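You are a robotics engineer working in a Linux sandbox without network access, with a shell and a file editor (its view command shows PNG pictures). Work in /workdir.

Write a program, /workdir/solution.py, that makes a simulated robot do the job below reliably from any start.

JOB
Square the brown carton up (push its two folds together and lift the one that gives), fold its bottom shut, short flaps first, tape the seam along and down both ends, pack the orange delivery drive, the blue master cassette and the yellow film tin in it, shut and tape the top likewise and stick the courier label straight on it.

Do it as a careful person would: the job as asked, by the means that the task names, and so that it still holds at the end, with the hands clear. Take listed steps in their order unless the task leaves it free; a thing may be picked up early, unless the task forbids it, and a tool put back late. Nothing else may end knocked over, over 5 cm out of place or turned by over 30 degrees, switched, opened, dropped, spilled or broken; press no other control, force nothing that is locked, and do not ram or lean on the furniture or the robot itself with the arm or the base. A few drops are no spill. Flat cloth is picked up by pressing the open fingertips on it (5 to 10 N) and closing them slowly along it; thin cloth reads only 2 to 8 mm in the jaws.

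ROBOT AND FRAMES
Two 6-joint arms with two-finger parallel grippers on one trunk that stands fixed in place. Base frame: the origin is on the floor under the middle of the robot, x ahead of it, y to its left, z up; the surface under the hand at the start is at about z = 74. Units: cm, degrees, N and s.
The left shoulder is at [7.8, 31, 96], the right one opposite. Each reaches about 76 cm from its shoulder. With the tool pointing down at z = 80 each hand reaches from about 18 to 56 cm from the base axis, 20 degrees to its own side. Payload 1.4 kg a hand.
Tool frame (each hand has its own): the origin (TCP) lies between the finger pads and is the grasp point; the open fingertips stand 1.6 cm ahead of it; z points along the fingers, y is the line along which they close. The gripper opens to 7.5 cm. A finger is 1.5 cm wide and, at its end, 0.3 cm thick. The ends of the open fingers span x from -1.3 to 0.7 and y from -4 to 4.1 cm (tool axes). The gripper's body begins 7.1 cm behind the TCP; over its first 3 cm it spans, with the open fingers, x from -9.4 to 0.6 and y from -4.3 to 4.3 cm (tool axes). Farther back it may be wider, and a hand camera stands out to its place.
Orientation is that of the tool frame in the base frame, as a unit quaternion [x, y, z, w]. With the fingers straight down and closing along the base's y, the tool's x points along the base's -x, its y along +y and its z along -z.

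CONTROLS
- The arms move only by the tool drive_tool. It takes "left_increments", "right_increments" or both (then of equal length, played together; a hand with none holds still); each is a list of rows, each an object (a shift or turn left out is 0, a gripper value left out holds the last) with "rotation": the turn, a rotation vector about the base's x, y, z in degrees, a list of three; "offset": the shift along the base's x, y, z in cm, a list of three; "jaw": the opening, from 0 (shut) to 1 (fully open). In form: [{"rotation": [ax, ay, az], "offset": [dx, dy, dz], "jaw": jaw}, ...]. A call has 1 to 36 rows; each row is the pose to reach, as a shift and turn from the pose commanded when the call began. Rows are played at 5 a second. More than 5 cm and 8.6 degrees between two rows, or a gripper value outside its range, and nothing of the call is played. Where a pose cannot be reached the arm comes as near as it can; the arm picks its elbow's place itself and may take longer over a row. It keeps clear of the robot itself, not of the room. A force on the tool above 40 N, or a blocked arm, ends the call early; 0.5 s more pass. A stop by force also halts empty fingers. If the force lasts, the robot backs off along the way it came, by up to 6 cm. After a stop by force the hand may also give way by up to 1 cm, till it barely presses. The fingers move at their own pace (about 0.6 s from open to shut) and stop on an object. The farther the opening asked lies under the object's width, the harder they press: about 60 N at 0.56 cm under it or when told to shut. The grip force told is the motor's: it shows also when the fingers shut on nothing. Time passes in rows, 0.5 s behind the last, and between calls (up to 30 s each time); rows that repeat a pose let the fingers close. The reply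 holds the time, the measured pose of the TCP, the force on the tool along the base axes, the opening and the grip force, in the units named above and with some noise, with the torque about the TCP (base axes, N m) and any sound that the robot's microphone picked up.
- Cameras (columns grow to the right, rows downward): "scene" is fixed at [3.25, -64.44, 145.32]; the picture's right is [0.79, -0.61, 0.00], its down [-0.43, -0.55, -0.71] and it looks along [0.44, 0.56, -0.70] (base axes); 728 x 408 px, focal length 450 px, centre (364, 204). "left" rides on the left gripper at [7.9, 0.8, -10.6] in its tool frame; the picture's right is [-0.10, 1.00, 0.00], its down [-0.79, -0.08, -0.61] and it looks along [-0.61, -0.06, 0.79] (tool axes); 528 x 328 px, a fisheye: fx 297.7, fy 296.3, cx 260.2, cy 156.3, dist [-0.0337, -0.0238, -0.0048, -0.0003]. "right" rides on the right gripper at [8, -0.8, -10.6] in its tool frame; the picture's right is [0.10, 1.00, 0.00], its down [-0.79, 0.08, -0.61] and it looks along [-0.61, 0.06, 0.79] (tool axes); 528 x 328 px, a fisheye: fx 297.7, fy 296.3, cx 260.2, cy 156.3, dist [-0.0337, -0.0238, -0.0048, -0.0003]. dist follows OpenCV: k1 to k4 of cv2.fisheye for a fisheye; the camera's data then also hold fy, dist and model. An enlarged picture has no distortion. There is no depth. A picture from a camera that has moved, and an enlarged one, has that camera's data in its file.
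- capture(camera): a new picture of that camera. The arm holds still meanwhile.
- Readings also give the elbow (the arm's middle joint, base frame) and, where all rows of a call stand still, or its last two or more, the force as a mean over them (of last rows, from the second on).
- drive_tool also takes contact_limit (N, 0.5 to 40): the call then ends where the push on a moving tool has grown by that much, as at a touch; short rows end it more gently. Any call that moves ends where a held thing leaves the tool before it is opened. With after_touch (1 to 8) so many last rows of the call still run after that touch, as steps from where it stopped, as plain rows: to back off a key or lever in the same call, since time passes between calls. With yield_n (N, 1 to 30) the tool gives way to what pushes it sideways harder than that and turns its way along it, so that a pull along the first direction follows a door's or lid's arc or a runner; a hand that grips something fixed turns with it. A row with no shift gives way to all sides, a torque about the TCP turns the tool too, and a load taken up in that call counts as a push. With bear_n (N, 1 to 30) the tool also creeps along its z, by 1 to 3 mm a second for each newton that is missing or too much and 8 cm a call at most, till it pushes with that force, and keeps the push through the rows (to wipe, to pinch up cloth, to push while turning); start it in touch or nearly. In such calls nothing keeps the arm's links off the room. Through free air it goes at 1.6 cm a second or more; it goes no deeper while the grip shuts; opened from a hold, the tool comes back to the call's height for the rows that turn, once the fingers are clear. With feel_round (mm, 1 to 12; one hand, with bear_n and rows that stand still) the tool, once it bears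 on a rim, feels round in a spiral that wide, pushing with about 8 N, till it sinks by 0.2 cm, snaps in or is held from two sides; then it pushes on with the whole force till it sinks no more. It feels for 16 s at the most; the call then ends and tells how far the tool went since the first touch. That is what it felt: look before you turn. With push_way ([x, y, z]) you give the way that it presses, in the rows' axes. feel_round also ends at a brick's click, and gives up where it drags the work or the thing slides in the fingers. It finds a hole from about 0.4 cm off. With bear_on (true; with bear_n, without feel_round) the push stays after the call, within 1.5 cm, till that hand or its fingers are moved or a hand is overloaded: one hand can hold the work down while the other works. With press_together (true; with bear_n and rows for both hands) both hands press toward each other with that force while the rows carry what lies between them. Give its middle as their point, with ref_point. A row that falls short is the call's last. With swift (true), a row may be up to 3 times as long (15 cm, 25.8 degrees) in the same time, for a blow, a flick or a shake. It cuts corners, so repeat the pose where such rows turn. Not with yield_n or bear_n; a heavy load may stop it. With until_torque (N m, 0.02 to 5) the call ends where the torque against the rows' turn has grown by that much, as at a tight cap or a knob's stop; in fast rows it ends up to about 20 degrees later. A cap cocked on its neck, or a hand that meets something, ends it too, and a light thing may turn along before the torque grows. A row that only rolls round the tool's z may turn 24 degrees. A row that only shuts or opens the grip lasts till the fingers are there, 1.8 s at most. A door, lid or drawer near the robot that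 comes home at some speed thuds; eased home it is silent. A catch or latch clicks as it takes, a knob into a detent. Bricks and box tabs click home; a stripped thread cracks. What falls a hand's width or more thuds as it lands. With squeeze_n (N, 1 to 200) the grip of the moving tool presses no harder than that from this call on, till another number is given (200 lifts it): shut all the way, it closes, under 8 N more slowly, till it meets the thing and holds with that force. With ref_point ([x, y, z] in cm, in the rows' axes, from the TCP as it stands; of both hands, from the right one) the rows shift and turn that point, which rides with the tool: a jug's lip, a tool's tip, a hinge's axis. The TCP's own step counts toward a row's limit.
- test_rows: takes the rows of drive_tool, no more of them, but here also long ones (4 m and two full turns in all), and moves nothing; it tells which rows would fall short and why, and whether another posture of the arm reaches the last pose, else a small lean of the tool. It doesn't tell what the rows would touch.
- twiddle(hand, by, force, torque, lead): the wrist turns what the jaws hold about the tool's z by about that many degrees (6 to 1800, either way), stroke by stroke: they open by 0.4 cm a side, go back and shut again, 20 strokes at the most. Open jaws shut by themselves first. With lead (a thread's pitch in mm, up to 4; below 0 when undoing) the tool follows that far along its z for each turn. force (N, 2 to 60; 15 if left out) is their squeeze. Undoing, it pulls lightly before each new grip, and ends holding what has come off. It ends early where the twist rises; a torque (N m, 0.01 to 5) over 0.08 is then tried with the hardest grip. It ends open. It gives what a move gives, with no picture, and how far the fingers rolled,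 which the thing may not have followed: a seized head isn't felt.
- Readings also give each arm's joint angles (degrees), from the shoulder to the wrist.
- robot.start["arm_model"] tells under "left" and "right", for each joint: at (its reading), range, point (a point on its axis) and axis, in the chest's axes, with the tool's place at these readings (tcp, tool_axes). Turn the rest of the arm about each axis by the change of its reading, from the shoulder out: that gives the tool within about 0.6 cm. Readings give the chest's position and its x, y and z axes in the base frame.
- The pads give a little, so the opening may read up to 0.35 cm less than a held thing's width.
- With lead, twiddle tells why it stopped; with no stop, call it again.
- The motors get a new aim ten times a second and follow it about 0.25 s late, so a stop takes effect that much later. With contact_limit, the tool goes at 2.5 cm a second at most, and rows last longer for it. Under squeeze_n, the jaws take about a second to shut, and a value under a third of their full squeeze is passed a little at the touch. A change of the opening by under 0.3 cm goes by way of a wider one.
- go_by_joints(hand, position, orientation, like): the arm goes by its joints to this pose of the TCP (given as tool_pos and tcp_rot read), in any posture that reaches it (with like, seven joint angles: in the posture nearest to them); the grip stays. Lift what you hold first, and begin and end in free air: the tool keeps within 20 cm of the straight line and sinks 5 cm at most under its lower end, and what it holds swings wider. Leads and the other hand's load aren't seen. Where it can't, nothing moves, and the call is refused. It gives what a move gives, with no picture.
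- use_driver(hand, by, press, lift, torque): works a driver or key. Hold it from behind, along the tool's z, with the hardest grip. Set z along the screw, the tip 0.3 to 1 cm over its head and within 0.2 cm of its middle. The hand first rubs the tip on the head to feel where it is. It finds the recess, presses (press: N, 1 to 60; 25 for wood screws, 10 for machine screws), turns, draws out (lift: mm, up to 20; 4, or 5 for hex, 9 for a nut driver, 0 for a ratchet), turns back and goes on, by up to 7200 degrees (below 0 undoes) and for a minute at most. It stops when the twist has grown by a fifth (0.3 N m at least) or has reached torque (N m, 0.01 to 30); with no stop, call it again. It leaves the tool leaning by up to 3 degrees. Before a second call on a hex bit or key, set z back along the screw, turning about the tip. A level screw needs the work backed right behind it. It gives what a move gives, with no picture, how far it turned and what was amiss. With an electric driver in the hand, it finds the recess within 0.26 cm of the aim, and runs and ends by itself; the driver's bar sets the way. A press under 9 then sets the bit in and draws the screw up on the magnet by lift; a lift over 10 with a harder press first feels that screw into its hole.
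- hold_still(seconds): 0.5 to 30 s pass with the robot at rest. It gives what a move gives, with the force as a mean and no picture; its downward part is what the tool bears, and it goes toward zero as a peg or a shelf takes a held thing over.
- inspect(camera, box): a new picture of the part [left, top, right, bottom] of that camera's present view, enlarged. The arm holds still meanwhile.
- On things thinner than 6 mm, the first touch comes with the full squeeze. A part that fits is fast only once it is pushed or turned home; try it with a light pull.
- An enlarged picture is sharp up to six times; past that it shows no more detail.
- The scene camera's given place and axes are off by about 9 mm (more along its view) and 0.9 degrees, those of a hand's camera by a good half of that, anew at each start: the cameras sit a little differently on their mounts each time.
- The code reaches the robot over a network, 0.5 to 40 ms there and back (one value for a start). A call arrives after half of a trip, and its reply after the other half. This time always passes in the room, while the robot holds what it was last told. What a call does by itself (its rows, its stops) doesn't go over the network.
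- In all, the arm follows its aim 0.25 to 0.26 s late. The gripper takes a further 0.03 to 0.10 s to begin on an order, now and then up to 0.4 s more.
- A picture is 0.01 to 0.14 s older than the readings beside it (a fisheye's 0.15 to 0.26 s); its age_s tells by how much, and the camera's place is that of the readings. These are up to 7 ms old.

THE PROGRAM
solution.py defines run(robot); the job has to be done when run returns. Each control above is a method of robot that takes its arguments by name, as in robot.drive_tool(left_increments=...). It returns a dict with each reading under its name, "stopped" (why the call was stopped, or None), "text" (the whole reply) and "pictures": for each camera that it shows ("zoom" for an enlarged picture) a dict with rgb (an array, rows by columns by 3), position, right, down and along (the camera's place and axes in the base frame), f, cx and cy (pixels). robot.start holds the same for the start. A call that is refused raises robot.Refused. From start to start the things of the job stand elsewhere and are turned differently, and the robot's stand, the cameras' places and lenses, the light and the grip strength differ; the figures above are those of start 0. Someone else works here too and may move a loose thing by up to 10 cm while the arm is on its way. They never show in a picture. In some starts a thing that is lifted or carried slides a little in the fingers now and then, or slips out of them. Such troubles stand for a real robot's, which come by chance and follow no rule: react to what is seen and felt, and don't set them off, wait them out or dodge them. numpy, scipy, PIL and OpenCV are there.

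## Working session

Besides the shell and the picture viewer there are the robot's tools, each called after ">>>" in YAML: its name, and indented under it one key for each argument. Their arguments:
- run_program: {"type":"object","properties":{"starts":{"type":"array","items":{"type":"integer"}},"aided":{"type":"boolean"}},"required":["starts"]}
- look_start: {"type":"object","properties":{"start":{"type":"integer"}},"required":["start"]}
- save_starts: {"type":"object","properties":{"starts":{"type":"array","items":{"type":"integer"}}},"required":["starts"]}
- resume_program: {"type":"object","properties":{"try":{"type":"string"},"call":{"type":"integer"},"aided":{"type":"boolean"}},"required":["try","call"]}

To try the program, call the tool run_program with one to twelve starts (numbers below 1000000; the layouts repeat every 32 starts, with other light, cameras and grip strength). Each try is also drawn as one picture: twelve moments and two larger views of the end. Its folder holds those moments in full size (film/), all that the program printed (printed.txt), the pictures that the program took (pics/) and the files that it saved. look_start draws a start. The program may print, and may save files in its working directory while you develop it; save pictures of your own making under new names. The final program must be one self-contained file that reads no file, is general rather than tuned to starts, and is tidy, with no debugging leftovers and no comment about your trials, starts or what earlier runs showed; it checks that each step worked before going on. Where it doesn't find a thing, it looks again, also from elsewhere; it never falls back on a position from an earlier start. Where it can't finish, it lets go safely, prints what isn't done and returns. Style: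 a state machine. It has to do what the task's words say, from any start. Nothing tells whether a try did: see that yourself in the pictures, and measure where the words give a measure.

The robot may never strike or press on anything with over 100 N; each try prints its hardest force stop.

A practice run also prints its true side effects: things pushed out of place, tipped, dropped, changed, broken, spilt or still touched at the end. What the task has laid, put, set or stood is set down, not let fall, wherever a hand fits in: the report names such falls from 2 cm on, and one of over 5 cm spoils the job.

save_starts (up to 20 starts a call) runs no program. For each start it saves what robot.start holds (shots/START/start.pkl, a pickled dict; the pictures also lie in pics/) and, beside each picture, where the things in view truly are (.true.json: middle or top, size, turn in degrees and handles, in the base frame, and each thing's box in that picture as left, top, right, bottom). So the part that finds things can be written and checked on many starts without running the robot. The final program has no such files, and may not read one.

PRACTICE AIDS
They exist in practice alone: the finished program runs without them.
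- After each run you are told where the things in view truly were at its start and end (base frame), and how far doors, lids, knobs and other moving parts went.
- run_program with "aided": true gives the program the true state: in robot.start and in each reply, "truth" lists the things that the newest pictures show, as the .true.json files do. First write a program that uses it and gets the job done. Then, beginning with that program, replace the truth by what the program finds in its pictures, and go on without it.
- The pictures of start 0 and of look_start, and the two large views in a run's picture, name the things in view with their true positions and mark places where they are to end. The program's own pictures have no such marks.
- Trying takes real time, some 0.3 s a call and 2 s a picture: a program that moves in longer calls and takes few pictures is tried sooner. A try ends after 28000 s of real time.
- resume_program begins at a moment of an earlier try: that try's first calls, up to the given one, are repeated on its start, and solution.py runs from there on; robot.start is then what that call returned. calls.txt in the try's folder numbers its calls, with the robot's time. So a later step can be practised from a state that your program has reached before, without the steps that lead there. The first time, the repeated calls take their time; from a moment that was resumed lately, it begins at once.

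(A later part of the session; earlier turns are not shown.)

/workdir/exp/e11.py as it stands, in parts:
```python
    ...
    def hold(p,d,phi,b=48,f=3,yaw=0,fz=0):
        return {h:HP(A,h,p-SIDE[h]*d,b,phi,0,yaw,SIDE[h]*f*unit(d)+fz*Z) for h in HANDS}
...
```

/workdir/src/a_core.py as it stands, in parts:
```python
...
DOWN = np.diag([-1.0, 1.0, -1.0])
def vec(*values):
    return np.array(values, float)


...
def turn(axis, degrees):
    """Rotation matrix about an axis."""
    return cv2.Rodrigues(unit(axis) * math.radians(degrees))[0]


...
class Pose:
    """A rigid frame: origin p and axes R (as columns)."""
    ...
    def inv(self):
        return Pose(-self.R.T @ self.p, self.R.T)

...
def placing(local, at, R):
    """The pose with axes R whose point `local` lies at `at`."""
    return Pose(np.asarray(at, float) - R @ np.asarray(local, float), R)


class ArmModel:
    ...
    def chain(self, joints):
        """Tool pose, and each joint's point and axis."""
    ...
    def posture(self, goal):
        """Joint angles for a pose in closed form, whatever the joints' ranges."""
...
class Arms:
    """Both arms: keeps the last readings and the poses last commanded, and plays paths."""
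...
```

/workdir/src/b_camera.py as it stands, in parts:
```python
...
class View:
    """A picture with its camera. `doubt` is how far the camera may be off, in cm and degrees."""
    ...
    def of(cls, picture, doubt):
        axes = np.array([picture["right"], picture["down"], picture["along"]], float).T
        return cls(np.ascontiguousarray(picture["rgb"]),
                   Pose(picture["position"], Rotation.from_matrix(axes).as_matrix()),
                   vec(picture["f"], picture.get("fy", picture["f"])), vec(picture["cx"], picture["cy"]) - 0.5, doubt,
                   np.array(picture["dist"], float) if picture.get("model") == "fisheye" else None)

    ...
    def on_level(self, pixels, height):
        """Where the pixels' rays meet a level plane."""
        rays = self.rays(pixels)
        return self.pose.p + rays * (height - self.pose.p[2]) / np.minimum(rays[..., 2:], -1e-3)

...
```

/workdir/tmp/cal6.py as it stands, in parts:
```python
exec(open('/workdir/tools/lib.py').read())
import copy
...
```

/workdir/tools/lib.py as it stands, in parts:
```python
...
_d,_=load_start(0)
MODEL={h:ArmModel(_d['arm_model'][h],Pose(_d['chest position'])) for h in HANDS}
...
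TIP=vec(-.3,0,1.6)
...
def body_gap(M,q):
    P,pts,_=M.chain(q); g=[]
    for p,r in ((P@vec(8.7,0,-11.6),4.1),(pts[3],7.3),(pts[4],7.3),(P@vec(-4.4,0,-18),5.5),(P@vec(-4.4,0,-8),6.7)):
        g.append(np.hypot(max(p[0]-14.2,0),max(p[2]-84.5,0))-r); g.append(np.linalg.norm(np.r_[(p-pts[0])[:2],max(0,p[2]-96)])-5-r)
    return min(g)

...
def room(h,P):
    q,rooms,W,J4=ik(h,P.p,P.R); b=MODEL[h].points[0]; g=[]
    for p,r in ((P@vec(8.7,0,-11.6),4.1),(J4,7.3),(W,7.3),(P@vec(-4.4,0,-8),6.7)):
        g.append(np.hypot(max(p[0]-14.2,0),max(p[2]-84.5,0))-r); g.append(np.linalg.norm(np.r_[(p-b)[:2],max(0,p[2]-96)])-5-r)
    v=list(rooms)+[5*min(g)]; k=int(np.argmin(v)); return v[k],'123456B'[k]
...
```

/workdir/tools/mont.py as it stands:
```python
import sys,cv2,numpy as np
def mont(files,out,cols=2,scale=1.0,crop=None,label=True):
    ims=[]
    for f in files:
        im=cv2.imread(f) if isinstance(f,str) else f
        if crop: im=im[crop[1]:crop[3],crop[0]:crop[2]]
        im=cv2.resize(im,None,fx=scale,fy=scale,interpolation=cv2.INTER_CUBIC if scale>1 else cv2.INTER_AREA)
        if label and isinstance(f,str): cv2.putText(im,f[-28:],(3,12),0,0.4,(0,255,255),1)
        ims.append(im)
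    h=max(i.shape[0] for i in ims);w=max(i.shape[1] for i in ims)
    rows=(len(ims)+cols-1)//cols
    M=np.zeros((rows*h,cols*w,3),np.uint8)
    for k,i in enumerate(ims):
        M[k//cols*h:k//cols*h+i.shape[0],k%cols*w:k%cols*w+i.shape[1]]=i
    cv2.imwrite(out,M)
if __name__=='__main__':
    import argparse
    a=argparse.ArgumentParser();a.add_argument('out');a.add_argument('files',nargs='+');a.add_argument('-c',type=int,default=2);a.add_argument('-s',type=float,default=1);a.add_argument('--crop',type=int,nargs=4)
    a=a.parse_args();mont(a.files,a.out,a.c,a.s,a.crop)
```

View /workdir/tmp/a.png

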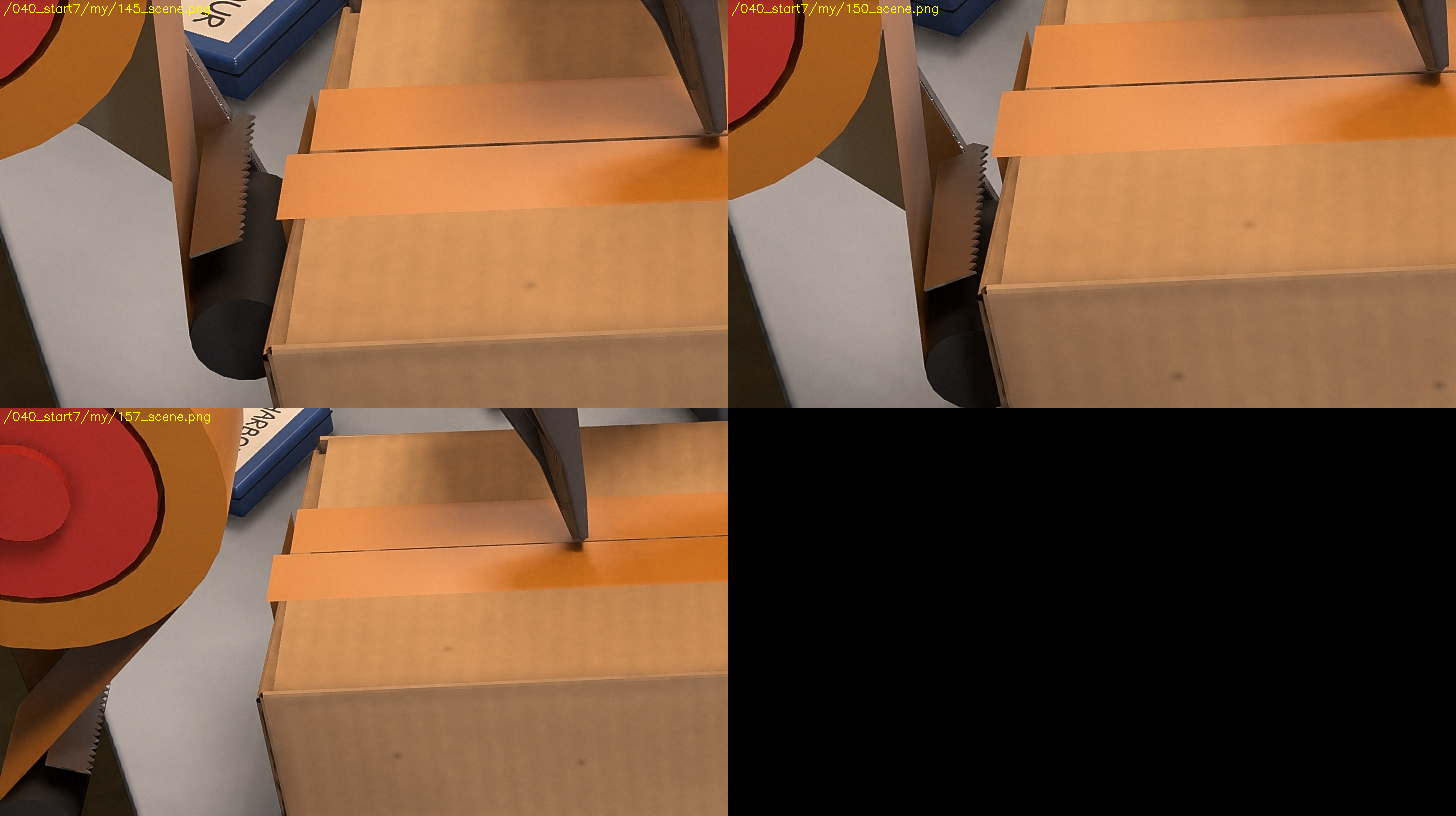

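```bash
cd /workdir
cat > tmp/pk.py <<'EOF'
exec(open('/workdir/tools/lib.py').read())
def rm(h,P):
    M=MODEL[h]; q=M.posture(P); return min(M.room(q)-3,q[2]-30)
def ok(h,c,hd):
    e=turn(Z,hd)@X; r=[]
    for z,u,leans,sides in((92,4,(-15,0,15),(-20,0,20)),(84,4,(0,15),(-8,0,8)),(75.3,3.4,(17,),(-4,0,4))):
        r.append(max(rm(h,placing(TIP,vec(*c,z)-u*e,turn(Z,hd)@turn(X,s)@turn(Y,l)@DOWN)) for l in leans for s in sides))
    return min(r)
def spans(v):
    o=[]
    for x in v:
        if o and x-o[-1][1]<=10: o[-1][1]=x
        else: o.append([x,x])
    return ' '.join('%d:%d'%tuple(a) for a in o)
for h,ys in(('left',(15,10,5,0,-5)),('right',(0,-5,-10,-15,-20))):
    print(h,'heel headings; y=',ys)
    for x in(34,38,42,46,50): print(x,' | '.join('%-20s'%spans([hd for hd in range(-180,180,10) if ok(h,(x,y),hd)>0]) for y in ys))
print('pick: least pitch toward radial (neg = leaning back), by radius and roll')
for r in (20,25,30,35,40,45,50,55,60,65,70,74):
    print(r,[next((p for p in range(-40,90,5) if rm('left',placing(TIP,vec(7.8+r,31,z),turn(Y,-p)@turn(Z,roll)@DOWN))>0),None) for z in (74.5,85,92,100) for roll in(0,90)])
EOF
python3 tmp/pk.py
```

```text
left heel headings; y= (15, 10, 5, 0, -5)
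34 -150:90              | -150:80              | -160:70              | -160:70              | -170:-80 -20:60     
38 -140:90              | -150:80              | -150:80              | -160:-60 -30:70      | -160:-100 0:70      
42 -140:90              | -140:90              | -150:-50 -20:80      | -150:-80 0:70        | -160:-110 20:70     
46 -140:90              | -140:-50 0:90        | -150:-80 10:80       | -150:-100 30:80      | -150:-130 50:70     
50 -130:-60 20:100      | -140:-80 30:90       | -140:-100 40:80      | -150:-120 50:80      | -150:-150 70:70     
right heel headings; y= (0, -5, -10, -15, -20)
34 -70:160              | -70:160              | -80:150              | -90:150              | -100:140            
38 -70:30 60:160        | -80:150              | -80:150              | -90:140              | -100:140            
42 -70:0 80:150         | -80:20 50:150        | -90:140              | -90:140              | -100:130            
46 -80:-30 100:150      | -80:-10 80:150       | -90:0 50:140         | -90:140              | -100:130            
50 -80:-50 120:150      | -80:-40 100:140      | -90:-30 80:140       | -100:-20 60:130      | -100:-20 40:130     
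pick: least pitch toward radial (neg = leaning back), by radius and roll
20 [-40, -40, -30, -30, -15, -15, 10, 10]
25 [-35, -40, -25, -25, -10, -10, 10, 5]
30 [-30, -30, -15, -20, -5, -10, 10, 5]
35 [-20, -25, -10, -15, 0, -5, 10, 10]
40 [-10, -15, -5, -10, 5, 0, 15, 10]
45 [0, -10, 5, 0, 10, 5, 20, 15]
50 [10, 0, 15, 5, 20, 10, 30, 20]
55 [20, 10, 25, 15, 30, 20, 40, 30]
60 [30, 25, 35, 25, 40, 30, 50, 40]
65 [45, 35, 45, 40, 50, 40, 60, 50]
70 [60, 50, 60, 50, 65, 55, 70, 60]
74 [80, None, 75, 65, 75, 70, 80, 75]
```

```bash
cd /workdir && cat exp/e3.py exp/e8.py exp/e9.py; for r in 007 015 016 017 018 020; do echo == $r; head -14 runs/${r}_*/log.txt | cut -c1-150; done
```

```text
TIP=vec(-0.3,0,1.6)
def main(s,A):
    c=s.T['carton']; F=vec(*c['centre'][:2],74); yaw=c['yaw']+90
    Rz=turn(Z,yaw); w=Rz@X; u=-Rz@Y
    a=F-10*u+0.3*Z
    def E(ang): return u*math.cos(math.radians(ang))+Z*math.sin(math.radians(ang))
    def L(p,t,f=(0,0,0)): return A.pushing('left',placing(TIP,p,Rz@turn(X,-t)@turn(Y,-10)@DOWN),f,TIP)
    def R(p,t,f=(0,0,0)): return A.pushing('right',placing(TIP,p,Rz@turn(X,t)@turn(Y,-10)@DOWN),f,TIP)
    B,th=true_box(s.T); log(B.inv()@(A.pose('right')@TIP),B.inv()@(A.pose('left')@TIP))
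    def C(th): return a+20*u+12.3*E(th)+0.6*E(th-90)
    A.move(left=L(a-0.4*u+0.9*Z,56,2*u),right=R(C(105)+0.5*Z,0,-2.5*E(35)),speed=6); show(A,'up')
    a=a+12*u+3*w
    A.move(left=L(a-0.4*u+0.9*Z,56,2*u),right=R(C(105)+0.5*Z,0,-2.5*E(35)),speed=6); show(A,'shift')
    A.move(left=L(a-0.4*u+0.4*Z,60,2*u),right=R(C(122),5,-4*E(50)),speed=6); show(A,'122'); snap(s,a+10*u+6*Z)
    A.move(left=[L(a-4*u+1*Z,60)],right=R(C(130),5,-4*E(70)),speed=6); show(A,'130')
    A.move(left=[L(a-10*u+4*Z,56),L(a-17*u+8*Z,50)]); show(A,'left away',['right'])
    for th in (150,170):
        A.move(right=R(C(th),0,-4*E(75)),speed=6); show(A,'%d'%th,['right'])
    snap(s,a+10*u+6*Z)
    for th in (150,130,110,90):
        A.move(right=R(C(th)+0.3*Z,0),speed=6); show(A,'%d'%th,['right'])
    A.move(right=R(C(80)+4*Z,0),speed=6); show(A,'off',[])
    for k in (2,5):
        A.reading=s.hold_still(seconds=k); show(A,'wait',[])
TIP=vec(-0.3,0,1.6)
def main(s,A):
    B,th=true_box(s.T)
    u=-B.R[:,0]; u[2]=0; u=unit(u); w=np.cross(Z,u); Rz=np.array([w,-u,Z]).T
    def E(ang): return u*math.cos(math.radians(ang))+Z*math.sin(math.radians(ang))
    a=B.p-10*u-6.5*E(th)-4.8*w; a[2]=74.35
    def H(h,p,b,phi=12,f=(0,0,0)):
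        sg=1 if h=='left' else -1
        return A.pushing(h,placing(TIP,p,Rz@turn(Y,-phi)@turn(X,-sg*b)@DOWN),f,TIP)
    def rep(t):
        show(A,t); B,th=true_box(s.T,s.fresh); log('   ',B.inv()@(A.pose('left')@TIP),B.inv()@(A.pose('right')@TIP))
    def at(th,out=0,f=0):
        n=E(th-90)
        return dict(left=H('left',a+2.2*E(th)-n*(0.3+out),38,12,f=f*E(25)),right=H('right',a+20*u+11.3*E(th)+n*(0.3+out),max(40,100-th),5,f=-f*E(25)))
    A.move(left=A.aim['left'].shifted(8*Z),right=A.aim['right'].shifted(3*Z))
    k=at(th,2); A.move(left=k['left'].shifted(5*Z),right=k['right'].shifted(6*Z)); A.move(**k,speed=8)
    K=[at(t,f=3) for t in (48,62,76,92)]
    A.move(**{h:[k[h] for k in K] for h in HANDS},speed=5); rep('sq')
    l=a+2.2*E(92)-0.3*u; r=a+20.3*u+11.3*E(92); m=(l+r)/2; d0=(r-l)/2
    def hold(p,ang,pl,pr,f=3):
        d=turn(-u,ang)@d0; e=unit(d)
        return dict(left=H('left',p-d,38,pl,f*e),right=H('right',p+d,40,pr,-f*e))
    end=vec(42,-8,0); ang=0
    for z in (10,13,16,18.8):
        want=math.degrees(math.asin(min(1,z/17.7)))-22.8
        p=m+(end-m)*(z-6.85)/12; p[2]=74+z
        A.move(**hold(p,want,12,5),speed=6); rep('z%d'%z)
    A.move(**hold(p,90,12,5),speed=6); rep('90')
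    A.move(**hold(p,90,-10,27),speed=6); rep('counter')
    A.move(**hold(p,90,12,12),speed=6); rep('counter')
    p[2]=74+16; A.move(**hold(p,90,12,12),speed=4); rep('down')
    e=unit(turn(-u,90)@d0)
    A.move(left=A.aim['left'].shifted(-7*e),right=A.aim['right'].shifted(7*e),speed=4); rep('off'); snap(s,p)
TIP=vec(-0.3,0,1.6)
def main(s,A):
    out=[]
    def rows(h,P): return [dict(offset=(p.p-A.aim[h].p).tolist(),rotation=to_rotvec(p.R@A.aim[h].R.T).tolist()) for p in P]
    def probe(tag,**P):
        try: r=s.test_rows(**{h+'_increments':rows(h,P[h]) for h in P}); out.append((tag,{h:[(p.p,p.R) for p in P[h]] for h in P},r['text']))
        except s.Refused as e: pass
    M=A.model['right']; q=A.joints('right')
    for j4 in (70,76,79,82,85,79,70):
        q[3]=j4; A.move(right=M.chain(q)[0],jaws={'right':0}); log(j4,A.joints('right')-q)
    for j5 in (40,20,10,6,40,90):
        q[4]=j5; A.move(right=M.chain(q)[0]); log(j5,A.joints('right')-q)
    A.grip(left=0)
    for h,sg in (('left',1),('right',-1)):
      for y in ((-10,8,30) if h=='left' else (-20,)):
        for z in (75,82,90):
          for b,ph,yaw in ((0,0,0),(38,0,0),(38,30,0),(38,60,0),(0,0,-90*sg)):
            probe((h,y,z,b,ph,yaw),**{h:[placing(TIP,(x,y,z),turn(Y,-ph)@turn(X,-sg*b)@turn(Z,yaw)@DOWN) for x in np.arange(44,8,-1.0)]})
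    A.move(right=placing(TIP,(42,-8,82),DOWN))
    for b,yaw,dx,dz in ((0,0,0,0),(15,0,0,0),(30,0,0,0),(50,0,0,0),(50,0,4,15),(50,0,-9,13),(0,-90,0,0),(0,0,-12,0)):
        probe(('pair',b,yaw,dx,dz),left=[placing(TIP,(42+dx,y,82+dz),turn(X,-b)@turn(Z,yaw)@DOWN) for y in np.arange(14,-11,-.7)])
    pickle.dump(out,open('probes.pkl','wb'))
== 007
#7 t10 a5 d33.7 f6 L p[36 7.8 75.8] d[0.2 0.2 0.3] r[1 0 1] F[-1 3 3] w0.00 | R p[42 -25 78.3] d[0.7 -1.9 -0.5] r[-4 -2 -1] F[1 -4 -1] w0.00 | box [39
#8 t11 a15 d33.7 f6 L p[35.8 8.1 75.7] d[0.2 0.2 0.4] r[0 0 0] F[-1 4 4] w0.00 | R p[41.7 -23.8 83.9] d[0.5 -1.7 -0.3] r[-3 -1 -1] F[1 -3 -1] w0.00 | 
#9 t13 a25 d33.7 f6 L p[35.8 8.4 75.4] d[0.3 0.1 0.5] r[0 0 0] F[-1 4 3] w0.00 | R p[41.4 -21.6 89.1] d[0.3 -1.6 -0.2] r[-3 -1 -1] F[1 -3 -1] w0.00 | 
#10 t14 a33 d33.7 f6 L p[35.7 8.6 75.3] d[0.4 0.1 0.5] r[0 -1 0] F[-1 4 3] w0.00 | R p[41.2 -19.1 93.4] d[0.3 -1.4 0.2] r[-3 -1 0] F[1 -3 1] w0.00 | b
#11 t15 a33 d30.0 f4 L p[35.6 8.6 75.2] d[0.3 -0.1 0.7] r[-1 -1 0] F[-1 2 3] w0.00 | R p[41.1 -19 92.7] d[0.6 -3.5 1.3] r[-7 -2 -1] F[1 -6 5] w0.00 | 
#12 t16 a34 d27.0 f4 L p[35.7 8.7 75.2] d[0.4 -0.1 0.7] r[-1 -1 0] F[0 3 3] w0.00 | R p[41 -18.7 92.2] d[1 -6 2] r[-12 -3 -1] F[2 -10 6] w0.00 | box [
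#13 t17 a35 d25.0 f4 L p[36.1 9.4 75.2] d[0.8 0.6 0.7] r[-1 -1 1] F[-2 8 6] w0.00 | R p[40.9 -18 91.9] d[1.3 -7.2 2.5] r[-15 -4 -1] F[3 -12 8] w0.00 |
#14 t18 a35 d23.0 f4 L p[36.2 9.6 75.2] d[0.9 0.9 0.7] r[-1 -1 2] F[-2 10 8] w0.00 | R p[40.8 -17.5 91.6] d[1.5 -8.5 3.1] r[-18 -4 -2] F[3 -14 9] w0.0
#15 t19 a36 d21.0 f4 L p[36.2 9.6 75.2] d[0.9 0.8 0.7] r[-1 -1 1] F[-2 10 8] w0.00 | R p[39.2 -8.7 88.5] d[0.2 -1.5 1] r[-3 -1 0] F[0 -3 4] w0.00 | bo
#16 t20 a37 d20.0 f4 L p[36.2 9.6 75.2] d[0.9 0.8 0.7] r[-1 -1 1] F[-2 10 8] w0.00 | R p[39 -7.4 87.5] d[0.2 -1.1 0.5] r[-2 -1 0] F[1 -2 2] w0.00 | bo
#18 t21 a35 d22.0 f0 L p[36.2 9.6 75.2] d[0.9 0.4 1] r[-2 -2 1] F[-1 6 6] w0.00 | R p[39.3 -10.6 87.8] d[-0.1 -0.4 -0.4] r[-1 0 0] F[1 -1 -2] w0.00 | 
#19 t22 a35 d24.0 f0 L p[36.2 9.6 75.2] d[0.9 0.4 1] r[-2 -2 1] F[-1 7 6] w0.00 | R p[39.8 -12.2 89] d[0 -0.3 -0.3] r[-1 0 0] F[1 -1 -2] w0.00 | box [
#20 t24 a35 d27.0 f0 L p[36.2 9.5 75.2] d[1 0.3 1] r[-2 -2 1] F[-1 6 6] w0.00 | R p[40.3 -14.2 90.7] d[0.1 0 -0.4] r[-1 0 0] F[0 -1 -2] w0.00 | box [3
#21 t25 free L p[34.8 12.1 80] d[0.1 -0.1 -0.2] r[0 0 0] F[1 -2 -2] w0.00 | R p[40.7 -17.3 91] d[-0.2 -0.1 -0.1] r[-1 0 0] F[0 0 -1] w0.00 | box [39.3
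== 015
#33 t41 moved L 39.3,-0.5,77.5 r5 F0,3,0 w0.0| R 42.1,-19.6,85.6 r4 F1,-4,1 w0.0|  box 47.6,-9.1,80.9 y6 r-0 p90 th90 bot 5/5/0/0
    [ 9.36 -3.38 -7.35] [-9.93  4.65 -6.56]
#34 t42 tilted L 39.1,-0.9,77.9 r2 F0,2,0 w0.0| R 42.3,-19.3,85.9 r2 F0,-3,1 w0.0|  box 48.4,-8.4,82.1 y11 r-8 p90 th90 bot 4/4/0/0
    [ 9.56 -3.01 -7.81] [-10.     2.51  -8.05]
#35 t43 in1 L 38.9,-1.2,77.1 r4 F-2,4,2 w0.0| R 42.4,-18.7,85.5 r2 F0,-3,1 w0.0|  box 48.6,-8.1,81.8 y11 r-6 p90 th94 bot 5/6/0/0
    [ 9.07 -3.77 -8.2 ] [-9.65  2.6  -8.03]
#36 t44 in2 L 39.9,-1.5,76.8 r5 F-3,7,3 w0.0| R 43.2,-18.1,85.4 r3 F0,-4,1 w0.0|  box 49.3,-7.9,81.7 y11 r-6 p89 th98 bot 5/11/0/0
    [ 8.67 -3.95 -8.05] [-9.07  2.74 -7.97]
#37 t45 in2 L 41.2,-1.5,76.4 r7 F-3,8,2 w0.0| R 44.8,-17.8,85.2 r5 F1,-5,1 w0.0|  box 50.3,-7.6,81.6 y15 r-5 p89 th98 bot 5/15/0/0
    [ 8.69 -4.37 -7.31] [-8.71  2.94 -7.92]
#38 t46 in3 L 42.1,-1.6,76.2 r8 F-5,8,2 w0.0| R 46.1,-17.5,85.3 r6 F1,-6,1 w0.0|  box 51.2,-7.3,81.6 y18 r-4 p89 th99 bot 5/19/0/0
    [ 8.67 -4.62 -6.99] [-8.41  3.25 -8.02]
#40 t49 off L 37.6,0.2,78.5 r1 F1,-1,-1 w0.0| R 41.1,-20.9,85.3 r1 F1,1,-1 w0.0|  box 51.5,-9.0,79.9 y-11 r0 p90 th58 bot 0/6/0/0
    [  6.46  -1.4  -15.27] [-13.65   5.37  -8.03]
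== 016
  #24 left hand out of reach, approached as far as the arm can: row 1 (row 1: the arm would meet the robot's body; short by 1.1 cm and 0.0 degrees)
  #25 left hand out of reach, approached as far as the arm can: row 1 (row 1: the arm would meet the robot's body; short by 1.0 cm and 1.0 degrees)
#25 t30 sq L 31.9,7.7,82.5 r0 F0,0,0 w0.0| R 37.2,-20.8,86.0 r10 F-2,-34,36 w0.0|  box 39.3,-5.6,79.3 y10 r0 p90 th48
    [14.43  3.21 -5.05] [-14.57   6.77  -4.64]
  #26 left hand out of reach, approached as far as the arm can: row 1 (row 1: the arm would meet the robot's body; short by 0.6 cm and 1.0 degrees)
#26 t31 z10 L 32.0,7.7,82.1 r0 F0,0,0 w0.0| R 38.0,-21.0,86.8 r10 F-1,-19,21 w0.0|  box 39.3,-5.6,79.3 y10 r0 p90 th48
    [14.36  2.85 -4.98] [-14.85   7.6   -3.95]
#27 t32 z13 L 35.2,2.8,85.0 r0 F0,0,0 w0.0| R 40.7,-22.2,89.4 r10 F-1,-17,19 w0.0|  box 39.3,-5.6,79.3 y10 r0 p90 th48
    [ 9.04  5.74 -2.59] [-16.5   10.21  -1.41]
  #28 right hand out of reach, approached as far as the arm can: row 4 (row 4: joint 4 at its end (1 is at the shoulder); short by 0.5 cm and 0.0 degr
#28 t34 z16 L 36.2,1.3,88.5 r1 F1,-2,-1 w0.0| R 44.6,-23.3,91.1 r0 F0,0,0 w0.0|  box 39.3,-5.6,79.3 y10 r0 p90 th48
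    [ 7.36  9.2  -1.86] [-18.29  11.88   2.16]
#29 t36 z18 L 37.1,-0.1,92.6 r0 F1,-2,-1 w0.0| R 47.6,-16.1,95.0 r2 F1,0,1 w0.0|  box 39.3,-5.6,79.3 y10 r0 p90 th48
    [ 5.84 13.38 -1.29] [-11.66  15.8    6.37]
== 017
70 [ 0.   0.1 -0.1  0.4  0.1 -0.1]
76 [ 0.1  0.   0.1 -0.1 -0.1  0. ]
79 [ 0.1 -0.1 -0.3  0.2  0.1  0.1]
82 [ 0.1 -0.1 -0.3  0.2  0.   0. ]
85 [-0.1  0.  -0.3 -0.1  0.   0.1]
79 [ 0.   0.  -0.2  0.5  0.  -0.1]
70 [ 0.2  0.  -0.1  0.5  0.2  0.2]
40 [-0.1 -0.3  0.5 -0.2  0.4  0.3]
20 [-0.2 -0.5  0.3 -0.6  0.2  0.3]
10 [-0.4  0.3 -1.2  1.6  0.3 -1.3]
6 [-0.3  0.4 -1.1  1.2  0.5 -0.7]
40 [-0.2  0.4 -0.2  2.  -0.1 -1.3]
90 [-0.1  0.1 -0.9  0.5 -0.1 -0.1]
  #15 left hand would fall short: row 1, 2, 3, 4, 5, 6, 7, 8, 9, 10, 11, 12, 13, 14, 15, 16, 17, 18, 19, 20, 21, 22, 23, 24, 25, 26, 27, 28, 29, 30, 3
== 018
#25 t33 sq L 32.7,7.0,77.7 r1 F0,1,1 w0.0| R 35.8,-12.4,85.2 r3 F0,-4,0 w0.0|  box 39.0,-2.1,83.0 y11 r-13 p90 th69 bot 1/0/0/0
    [11.01 -2.94 -4.52] [-9.86 -0.04 -5.06]
#26 t34 z10 L 33.7,5.2,80.3 r2 F0,-1,-3 w0.0| R 38.3,-13.0,88.3 r1 F0,-1,0 w0.0|  box 40.6,-2.7,84.6 y15 r-22 p91 th59 bot 1/0/0/0
    [10.32 -0.64 -4.68] [-10.09  -0.15  -4.86]
#27 t35 z13 L 35.0,3.4,84.0 r1 F0,-1,-1 w0.0| R 41.0,-14.0,91.1 r1 F0,-1,0 w0.0|  box 42.1,-3.3,84.9 y19 r-24 p91 th56 bot 1/0/0/0
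    [ 8.26  2.65 -4.6 ] [-11.47   1.66  -4.54]
#28 t37 z16 L 36.2,1.6,87.8 r0 F0,-1,-1 w0.0| R 44.2,-15.3,93.3 r1 F0,-1,-1 w0.0|  box 43.1,-3.2,84.1 y24 r-20 p90 th54 bot 1/0/0/0
    [ 5.49  5.96 -4.41] [-13.96   4.78  -3.83]
#29 t38 z18 L 37.1,-0.0,92.0 r1 F0,-2,-2 w0.0| R 47.1,-16.2,94.9 r0 F0,-1,0 w0.0|  box 44.7,-4.7,79.0 y28 r0 p90 th44 bot 1/0/0/0
    [ 7.8  13.07 -4.48] [-11.25  15.92  -3.31]
#30 t39 90 L 36.6,0.1,93.5 r0 F1,-2,-2 w0.0| R 47.4,-16.1,93.4 r0 F0,-1,1 w0.0|  box 44.7,-4.7,79.0 y28 r0 p90 th44 bot 1/0/0/0
    [ 8.13 14.59 -4.83] [-11.25  14.49  -2.99]
#31 t40 counter L 36.6,0.2,93.6 r1 F1,0,0 w0.0| R 46.9,-15.8,92.7 r1 F0,1,-1 w0.0|  box 44.7,-4.7,79.0 y28 r0 p90 th44 bot 1/0/0/0
    [ 8.24 14.66 -4.78] [-10.8   13.79  -3.25]
== 020
#35 k0.3 L[9.6,-1.0,-8.3] F1,0,-2| R[-10.3,2.5,-8.1] F0,-2,0| box 48.5,-8.6,83.8 y9 r-11 p96 th82 bot 4/4/0/0
#36 k0.6 L[9.7,-0.9,-8.3] F0,1,-3| R[-10.3,2.4,-8.1] F1,-2,0| box 48.1,-8.6,85.8 y8 r-7 p112 th82 bot 5/5/0/0
#37 k0.8 L[9.8,-1.0,-8.4] F0,1,-2| R[-10.2,2.1,-8.0] F1,-2,0| box 46.6,-8.4,87.0 y8 r-2 p133 th82 bot 5/5/0/0
#38 k1.0 L[9.8,-1.1,-8.6] F0,1,-2| R[-10.3,1.8,-7.8] F1,-3,0| box 40.5,-9.4,86.8 y7 r-4 p-178 th81 bot 5/4/0/0
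#39 down L[9.7,-1.0,-8.4] F0,4,1| R[-10.1,1.7,-8.0] F1,-4,1| box 40.8,-9.1,85.5 y8 r-1 p-180 th80 bot 5/7/0/0
#41 a20 L[9.1,-1.1,-8.3] F-2,6,4| R[-9.4,1.8,-7.9] F1,-6,3| box 40.8,-9.0,85.4 y8 r0 p180 th80 bot 15/16/0/0
#42 a40 L[8.3,-1.2,-8.0] F-2,7,6| R[-8.6,2.0,-7.6] F0,-6,5| box 40.8,-9.0,85.4 y8 r0 p180 th80 bot 28/31/-2/-2
#43 a60 L[7.7,-1.4,-7.6] F-2,7,9| R[-8.1,2.2,-7.4] F0,-6,9| box 40.8,-9.0,85.4 y8 r0 p-180 th80 bot 40/40/-4/-4 top 0/0/0/1
#44 a80 L[7.4,-1.4,-7.2] F-2,6,11| R[-7.7,2.3,-7.1] F-2,-6,12| box 41.0,-9.1,85.4 y8 r0 p-180 th81 bot 48/50/-6/-6 top 0/0/0/2
#45 a92 L[7.2,-1.4,-7.0] F-2,5,13| R[-7.5,2.3,-6.8] F-3,-5,13| box 41.2,-9.1,85.4 y8 r0 p180 th82 bot 53/55/-6/-7 top 0/0/0/3
#47 off L[16.0,-0.6,-9.3] F0,-1,-2| R[-15.0,-0.0,-10.2] F0,0,-1| box 40.6,-9.1,85.4 y9 r0 p180 th80 bot 24/28/-1/-2 top 0/0/1/3?
```

```bash
cd /workdir
cat > tmp/tp.py <<'EOF'
exec(open('/workdir/tools/lib.py').read())
V=View.of(_d['pictures']['scene'],(1,1)); print(V.on_level([(78,266),(108,262),(60,288)],84.5))
ROLLER=vec(14.1,-5,0); hold=Pose((-6.3,-1.7,0.0),turn(Y,-30)@turn(Z,180)@DOWN); pt=hold.inv()@ROLLER
class R: start=_d
A=Arms(R); A.load['right']=(4.7,hold.inv()@vec(1.5,0,0)); M=A.model['right']
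def test(c,hd,top):
    d=-turn(Z,hd)@X; out=[]
    for n,u,z,a,f in(('s',-14.5,-4.6,5,(0,0)),('S',-11.6,-4.6,5,(4,0)),('T',-11.6,0,5,(4,0)),('t',-9,1.3,8,(0,-7)),('m',0,1.3,25,(0,-6)),('n',9,1.3,45,(0,-6)),('o',13,1.3,52,(0,0)),('E',11.6,-1,54,(-4,-1)),('F',11.6,-5.5,54,(-4,-1)),('c',11.9,-5.5,33,(-4,0)),('a',16,-4,33,(0,0))):
        ca,sa=math.cos(math.radians(a)),math.sin(math.radians(a)); gx=-Z*ca-d*sa; gy=-d*ca+Z*sa
        P=placing(ROLLER,vec(*c,top)+u*d+z*Z,np.array([gx,gy,np.cross(gx,gy)]).T)@hold; q=M.posture(P); _,pts,ax=M.chain(q)
        q2=q+(np.cross(ax,P@pt-pts)@(f[0]*d+f[1]*Z)+np.cross(ax,P@A.load['right'][1]-pts)@(4.7*Z))/M.STIFFNESS
        for x in(q,q2):
            r=np.minimum(x-M.low,M.high-x)-3; r[2]=min(r[2],x[2]-32); out+=[(r.min(),n+str(r.argmin()+1)),(5*body_gap(M,x),n+'B')]
        heel=M.chain(q2)[0]@np.array([(-10,y,z) for y in(-4.5,4.5) for z in(-6,-10)]); hd_=P@hold.inv()@vec(-15.4,-1.7,0)
        out.append((5*(min(np.hypot(np.maximum(heel[:,0]-14.2,0),np.maximum(heel[:,2]-84.5,0)))-2.5),n+'H'))
        out.append((5*(min(np.linalg.norm(p[:2]-(2,0))-r for p,r in[(hd_,2),(pts[3],7),(pts[4],7)]+[(x,2.5) for x in heel])-4),n+'P'))
    return min(out)
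for top in (90.4,84.1):
  for x in(40,43,46,50,54):
    print(top,x,' | '.join(' '.join('%3d%s'%test((x,y),hd,top) for hd in(-10,-20,-30,-40)) for y in(-22,-15,-8,-1)))
EOF
python3 tmp/tp.py
```

```text
[[-6.28  2.09 84.5 ]
 [-2.03 -0.12 84.5 ]
 [-9.72 -0.88 84.5 ]]
90.4 40 -33o4 -13T4  -6oP -27oP | -19T4 -19oP -30oP -41oP | -26oP -29oP -46FP -42oP | -29oP -46FP -49oP -19aP
90.4 43 -29T4 -19T4   0oP -16oP | -16T4  -8oP -24oP -27oP | -16oP -26oP -37oP -30oP | -25oP -40oP -38oP -12FP
90.4 46 -25T4 -15T4  -7T3  -3oP | -13s3 -13s3 -12oP -12oP | -13s3 -16oP -22oP -17oP | -15oP -26oP -25oP  -3FP
90.4 50 -21T4 -13s3 -13s3  -1T3 | -13s3 -13s3 -13s3   8oP | -13s3 -13s3 -13s3  -1oP | -13s3 -13s3 -13s3   9oP
90.4 54 -17T4 -13s3 -13s3 -13s3 | -13s3 -13s3 -13s3 -13s3 | -13s3 -13s3 -13s3 -13s3 | -14s3 -13s3 -13s3 -13s3
84.1 40 -23FB -12FB  -7oP -27oP | -18FB -20oP -30oP -41oP | -27oP -29oP -46FP -42oP | -29oP -46FP -49oP -19aP
84.1 43 -27F2 -21FB  -1FB -16oP | -24FB  -9oP -24oP -27oP | -17oP -26oP -37oP -30oP | -25oP -40oP -38oP -12FP
84.1 46 -29F2 -25FB  -3FB  -3oP | -25FB  -3FB -12oP -12oP | -13s3 -16oP -22oP -17oP | -15oP -26oP -25oP  -3FP
84.1 50 -26FB -23FB  -1s3  15F3 | -22FB -13s3   5oP   8oP | -13s3 -13s3  -1oP  -1oP | -13s3 -13s3  -9oP   9oP
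84.1 54 -20FB -15FB -13s3   1s3 | -13s3 -13s3 -13s3  16s3 | -13s3 -13s3 -13s3  14oP | -13s3 -13s3 -13s3  13T3
```

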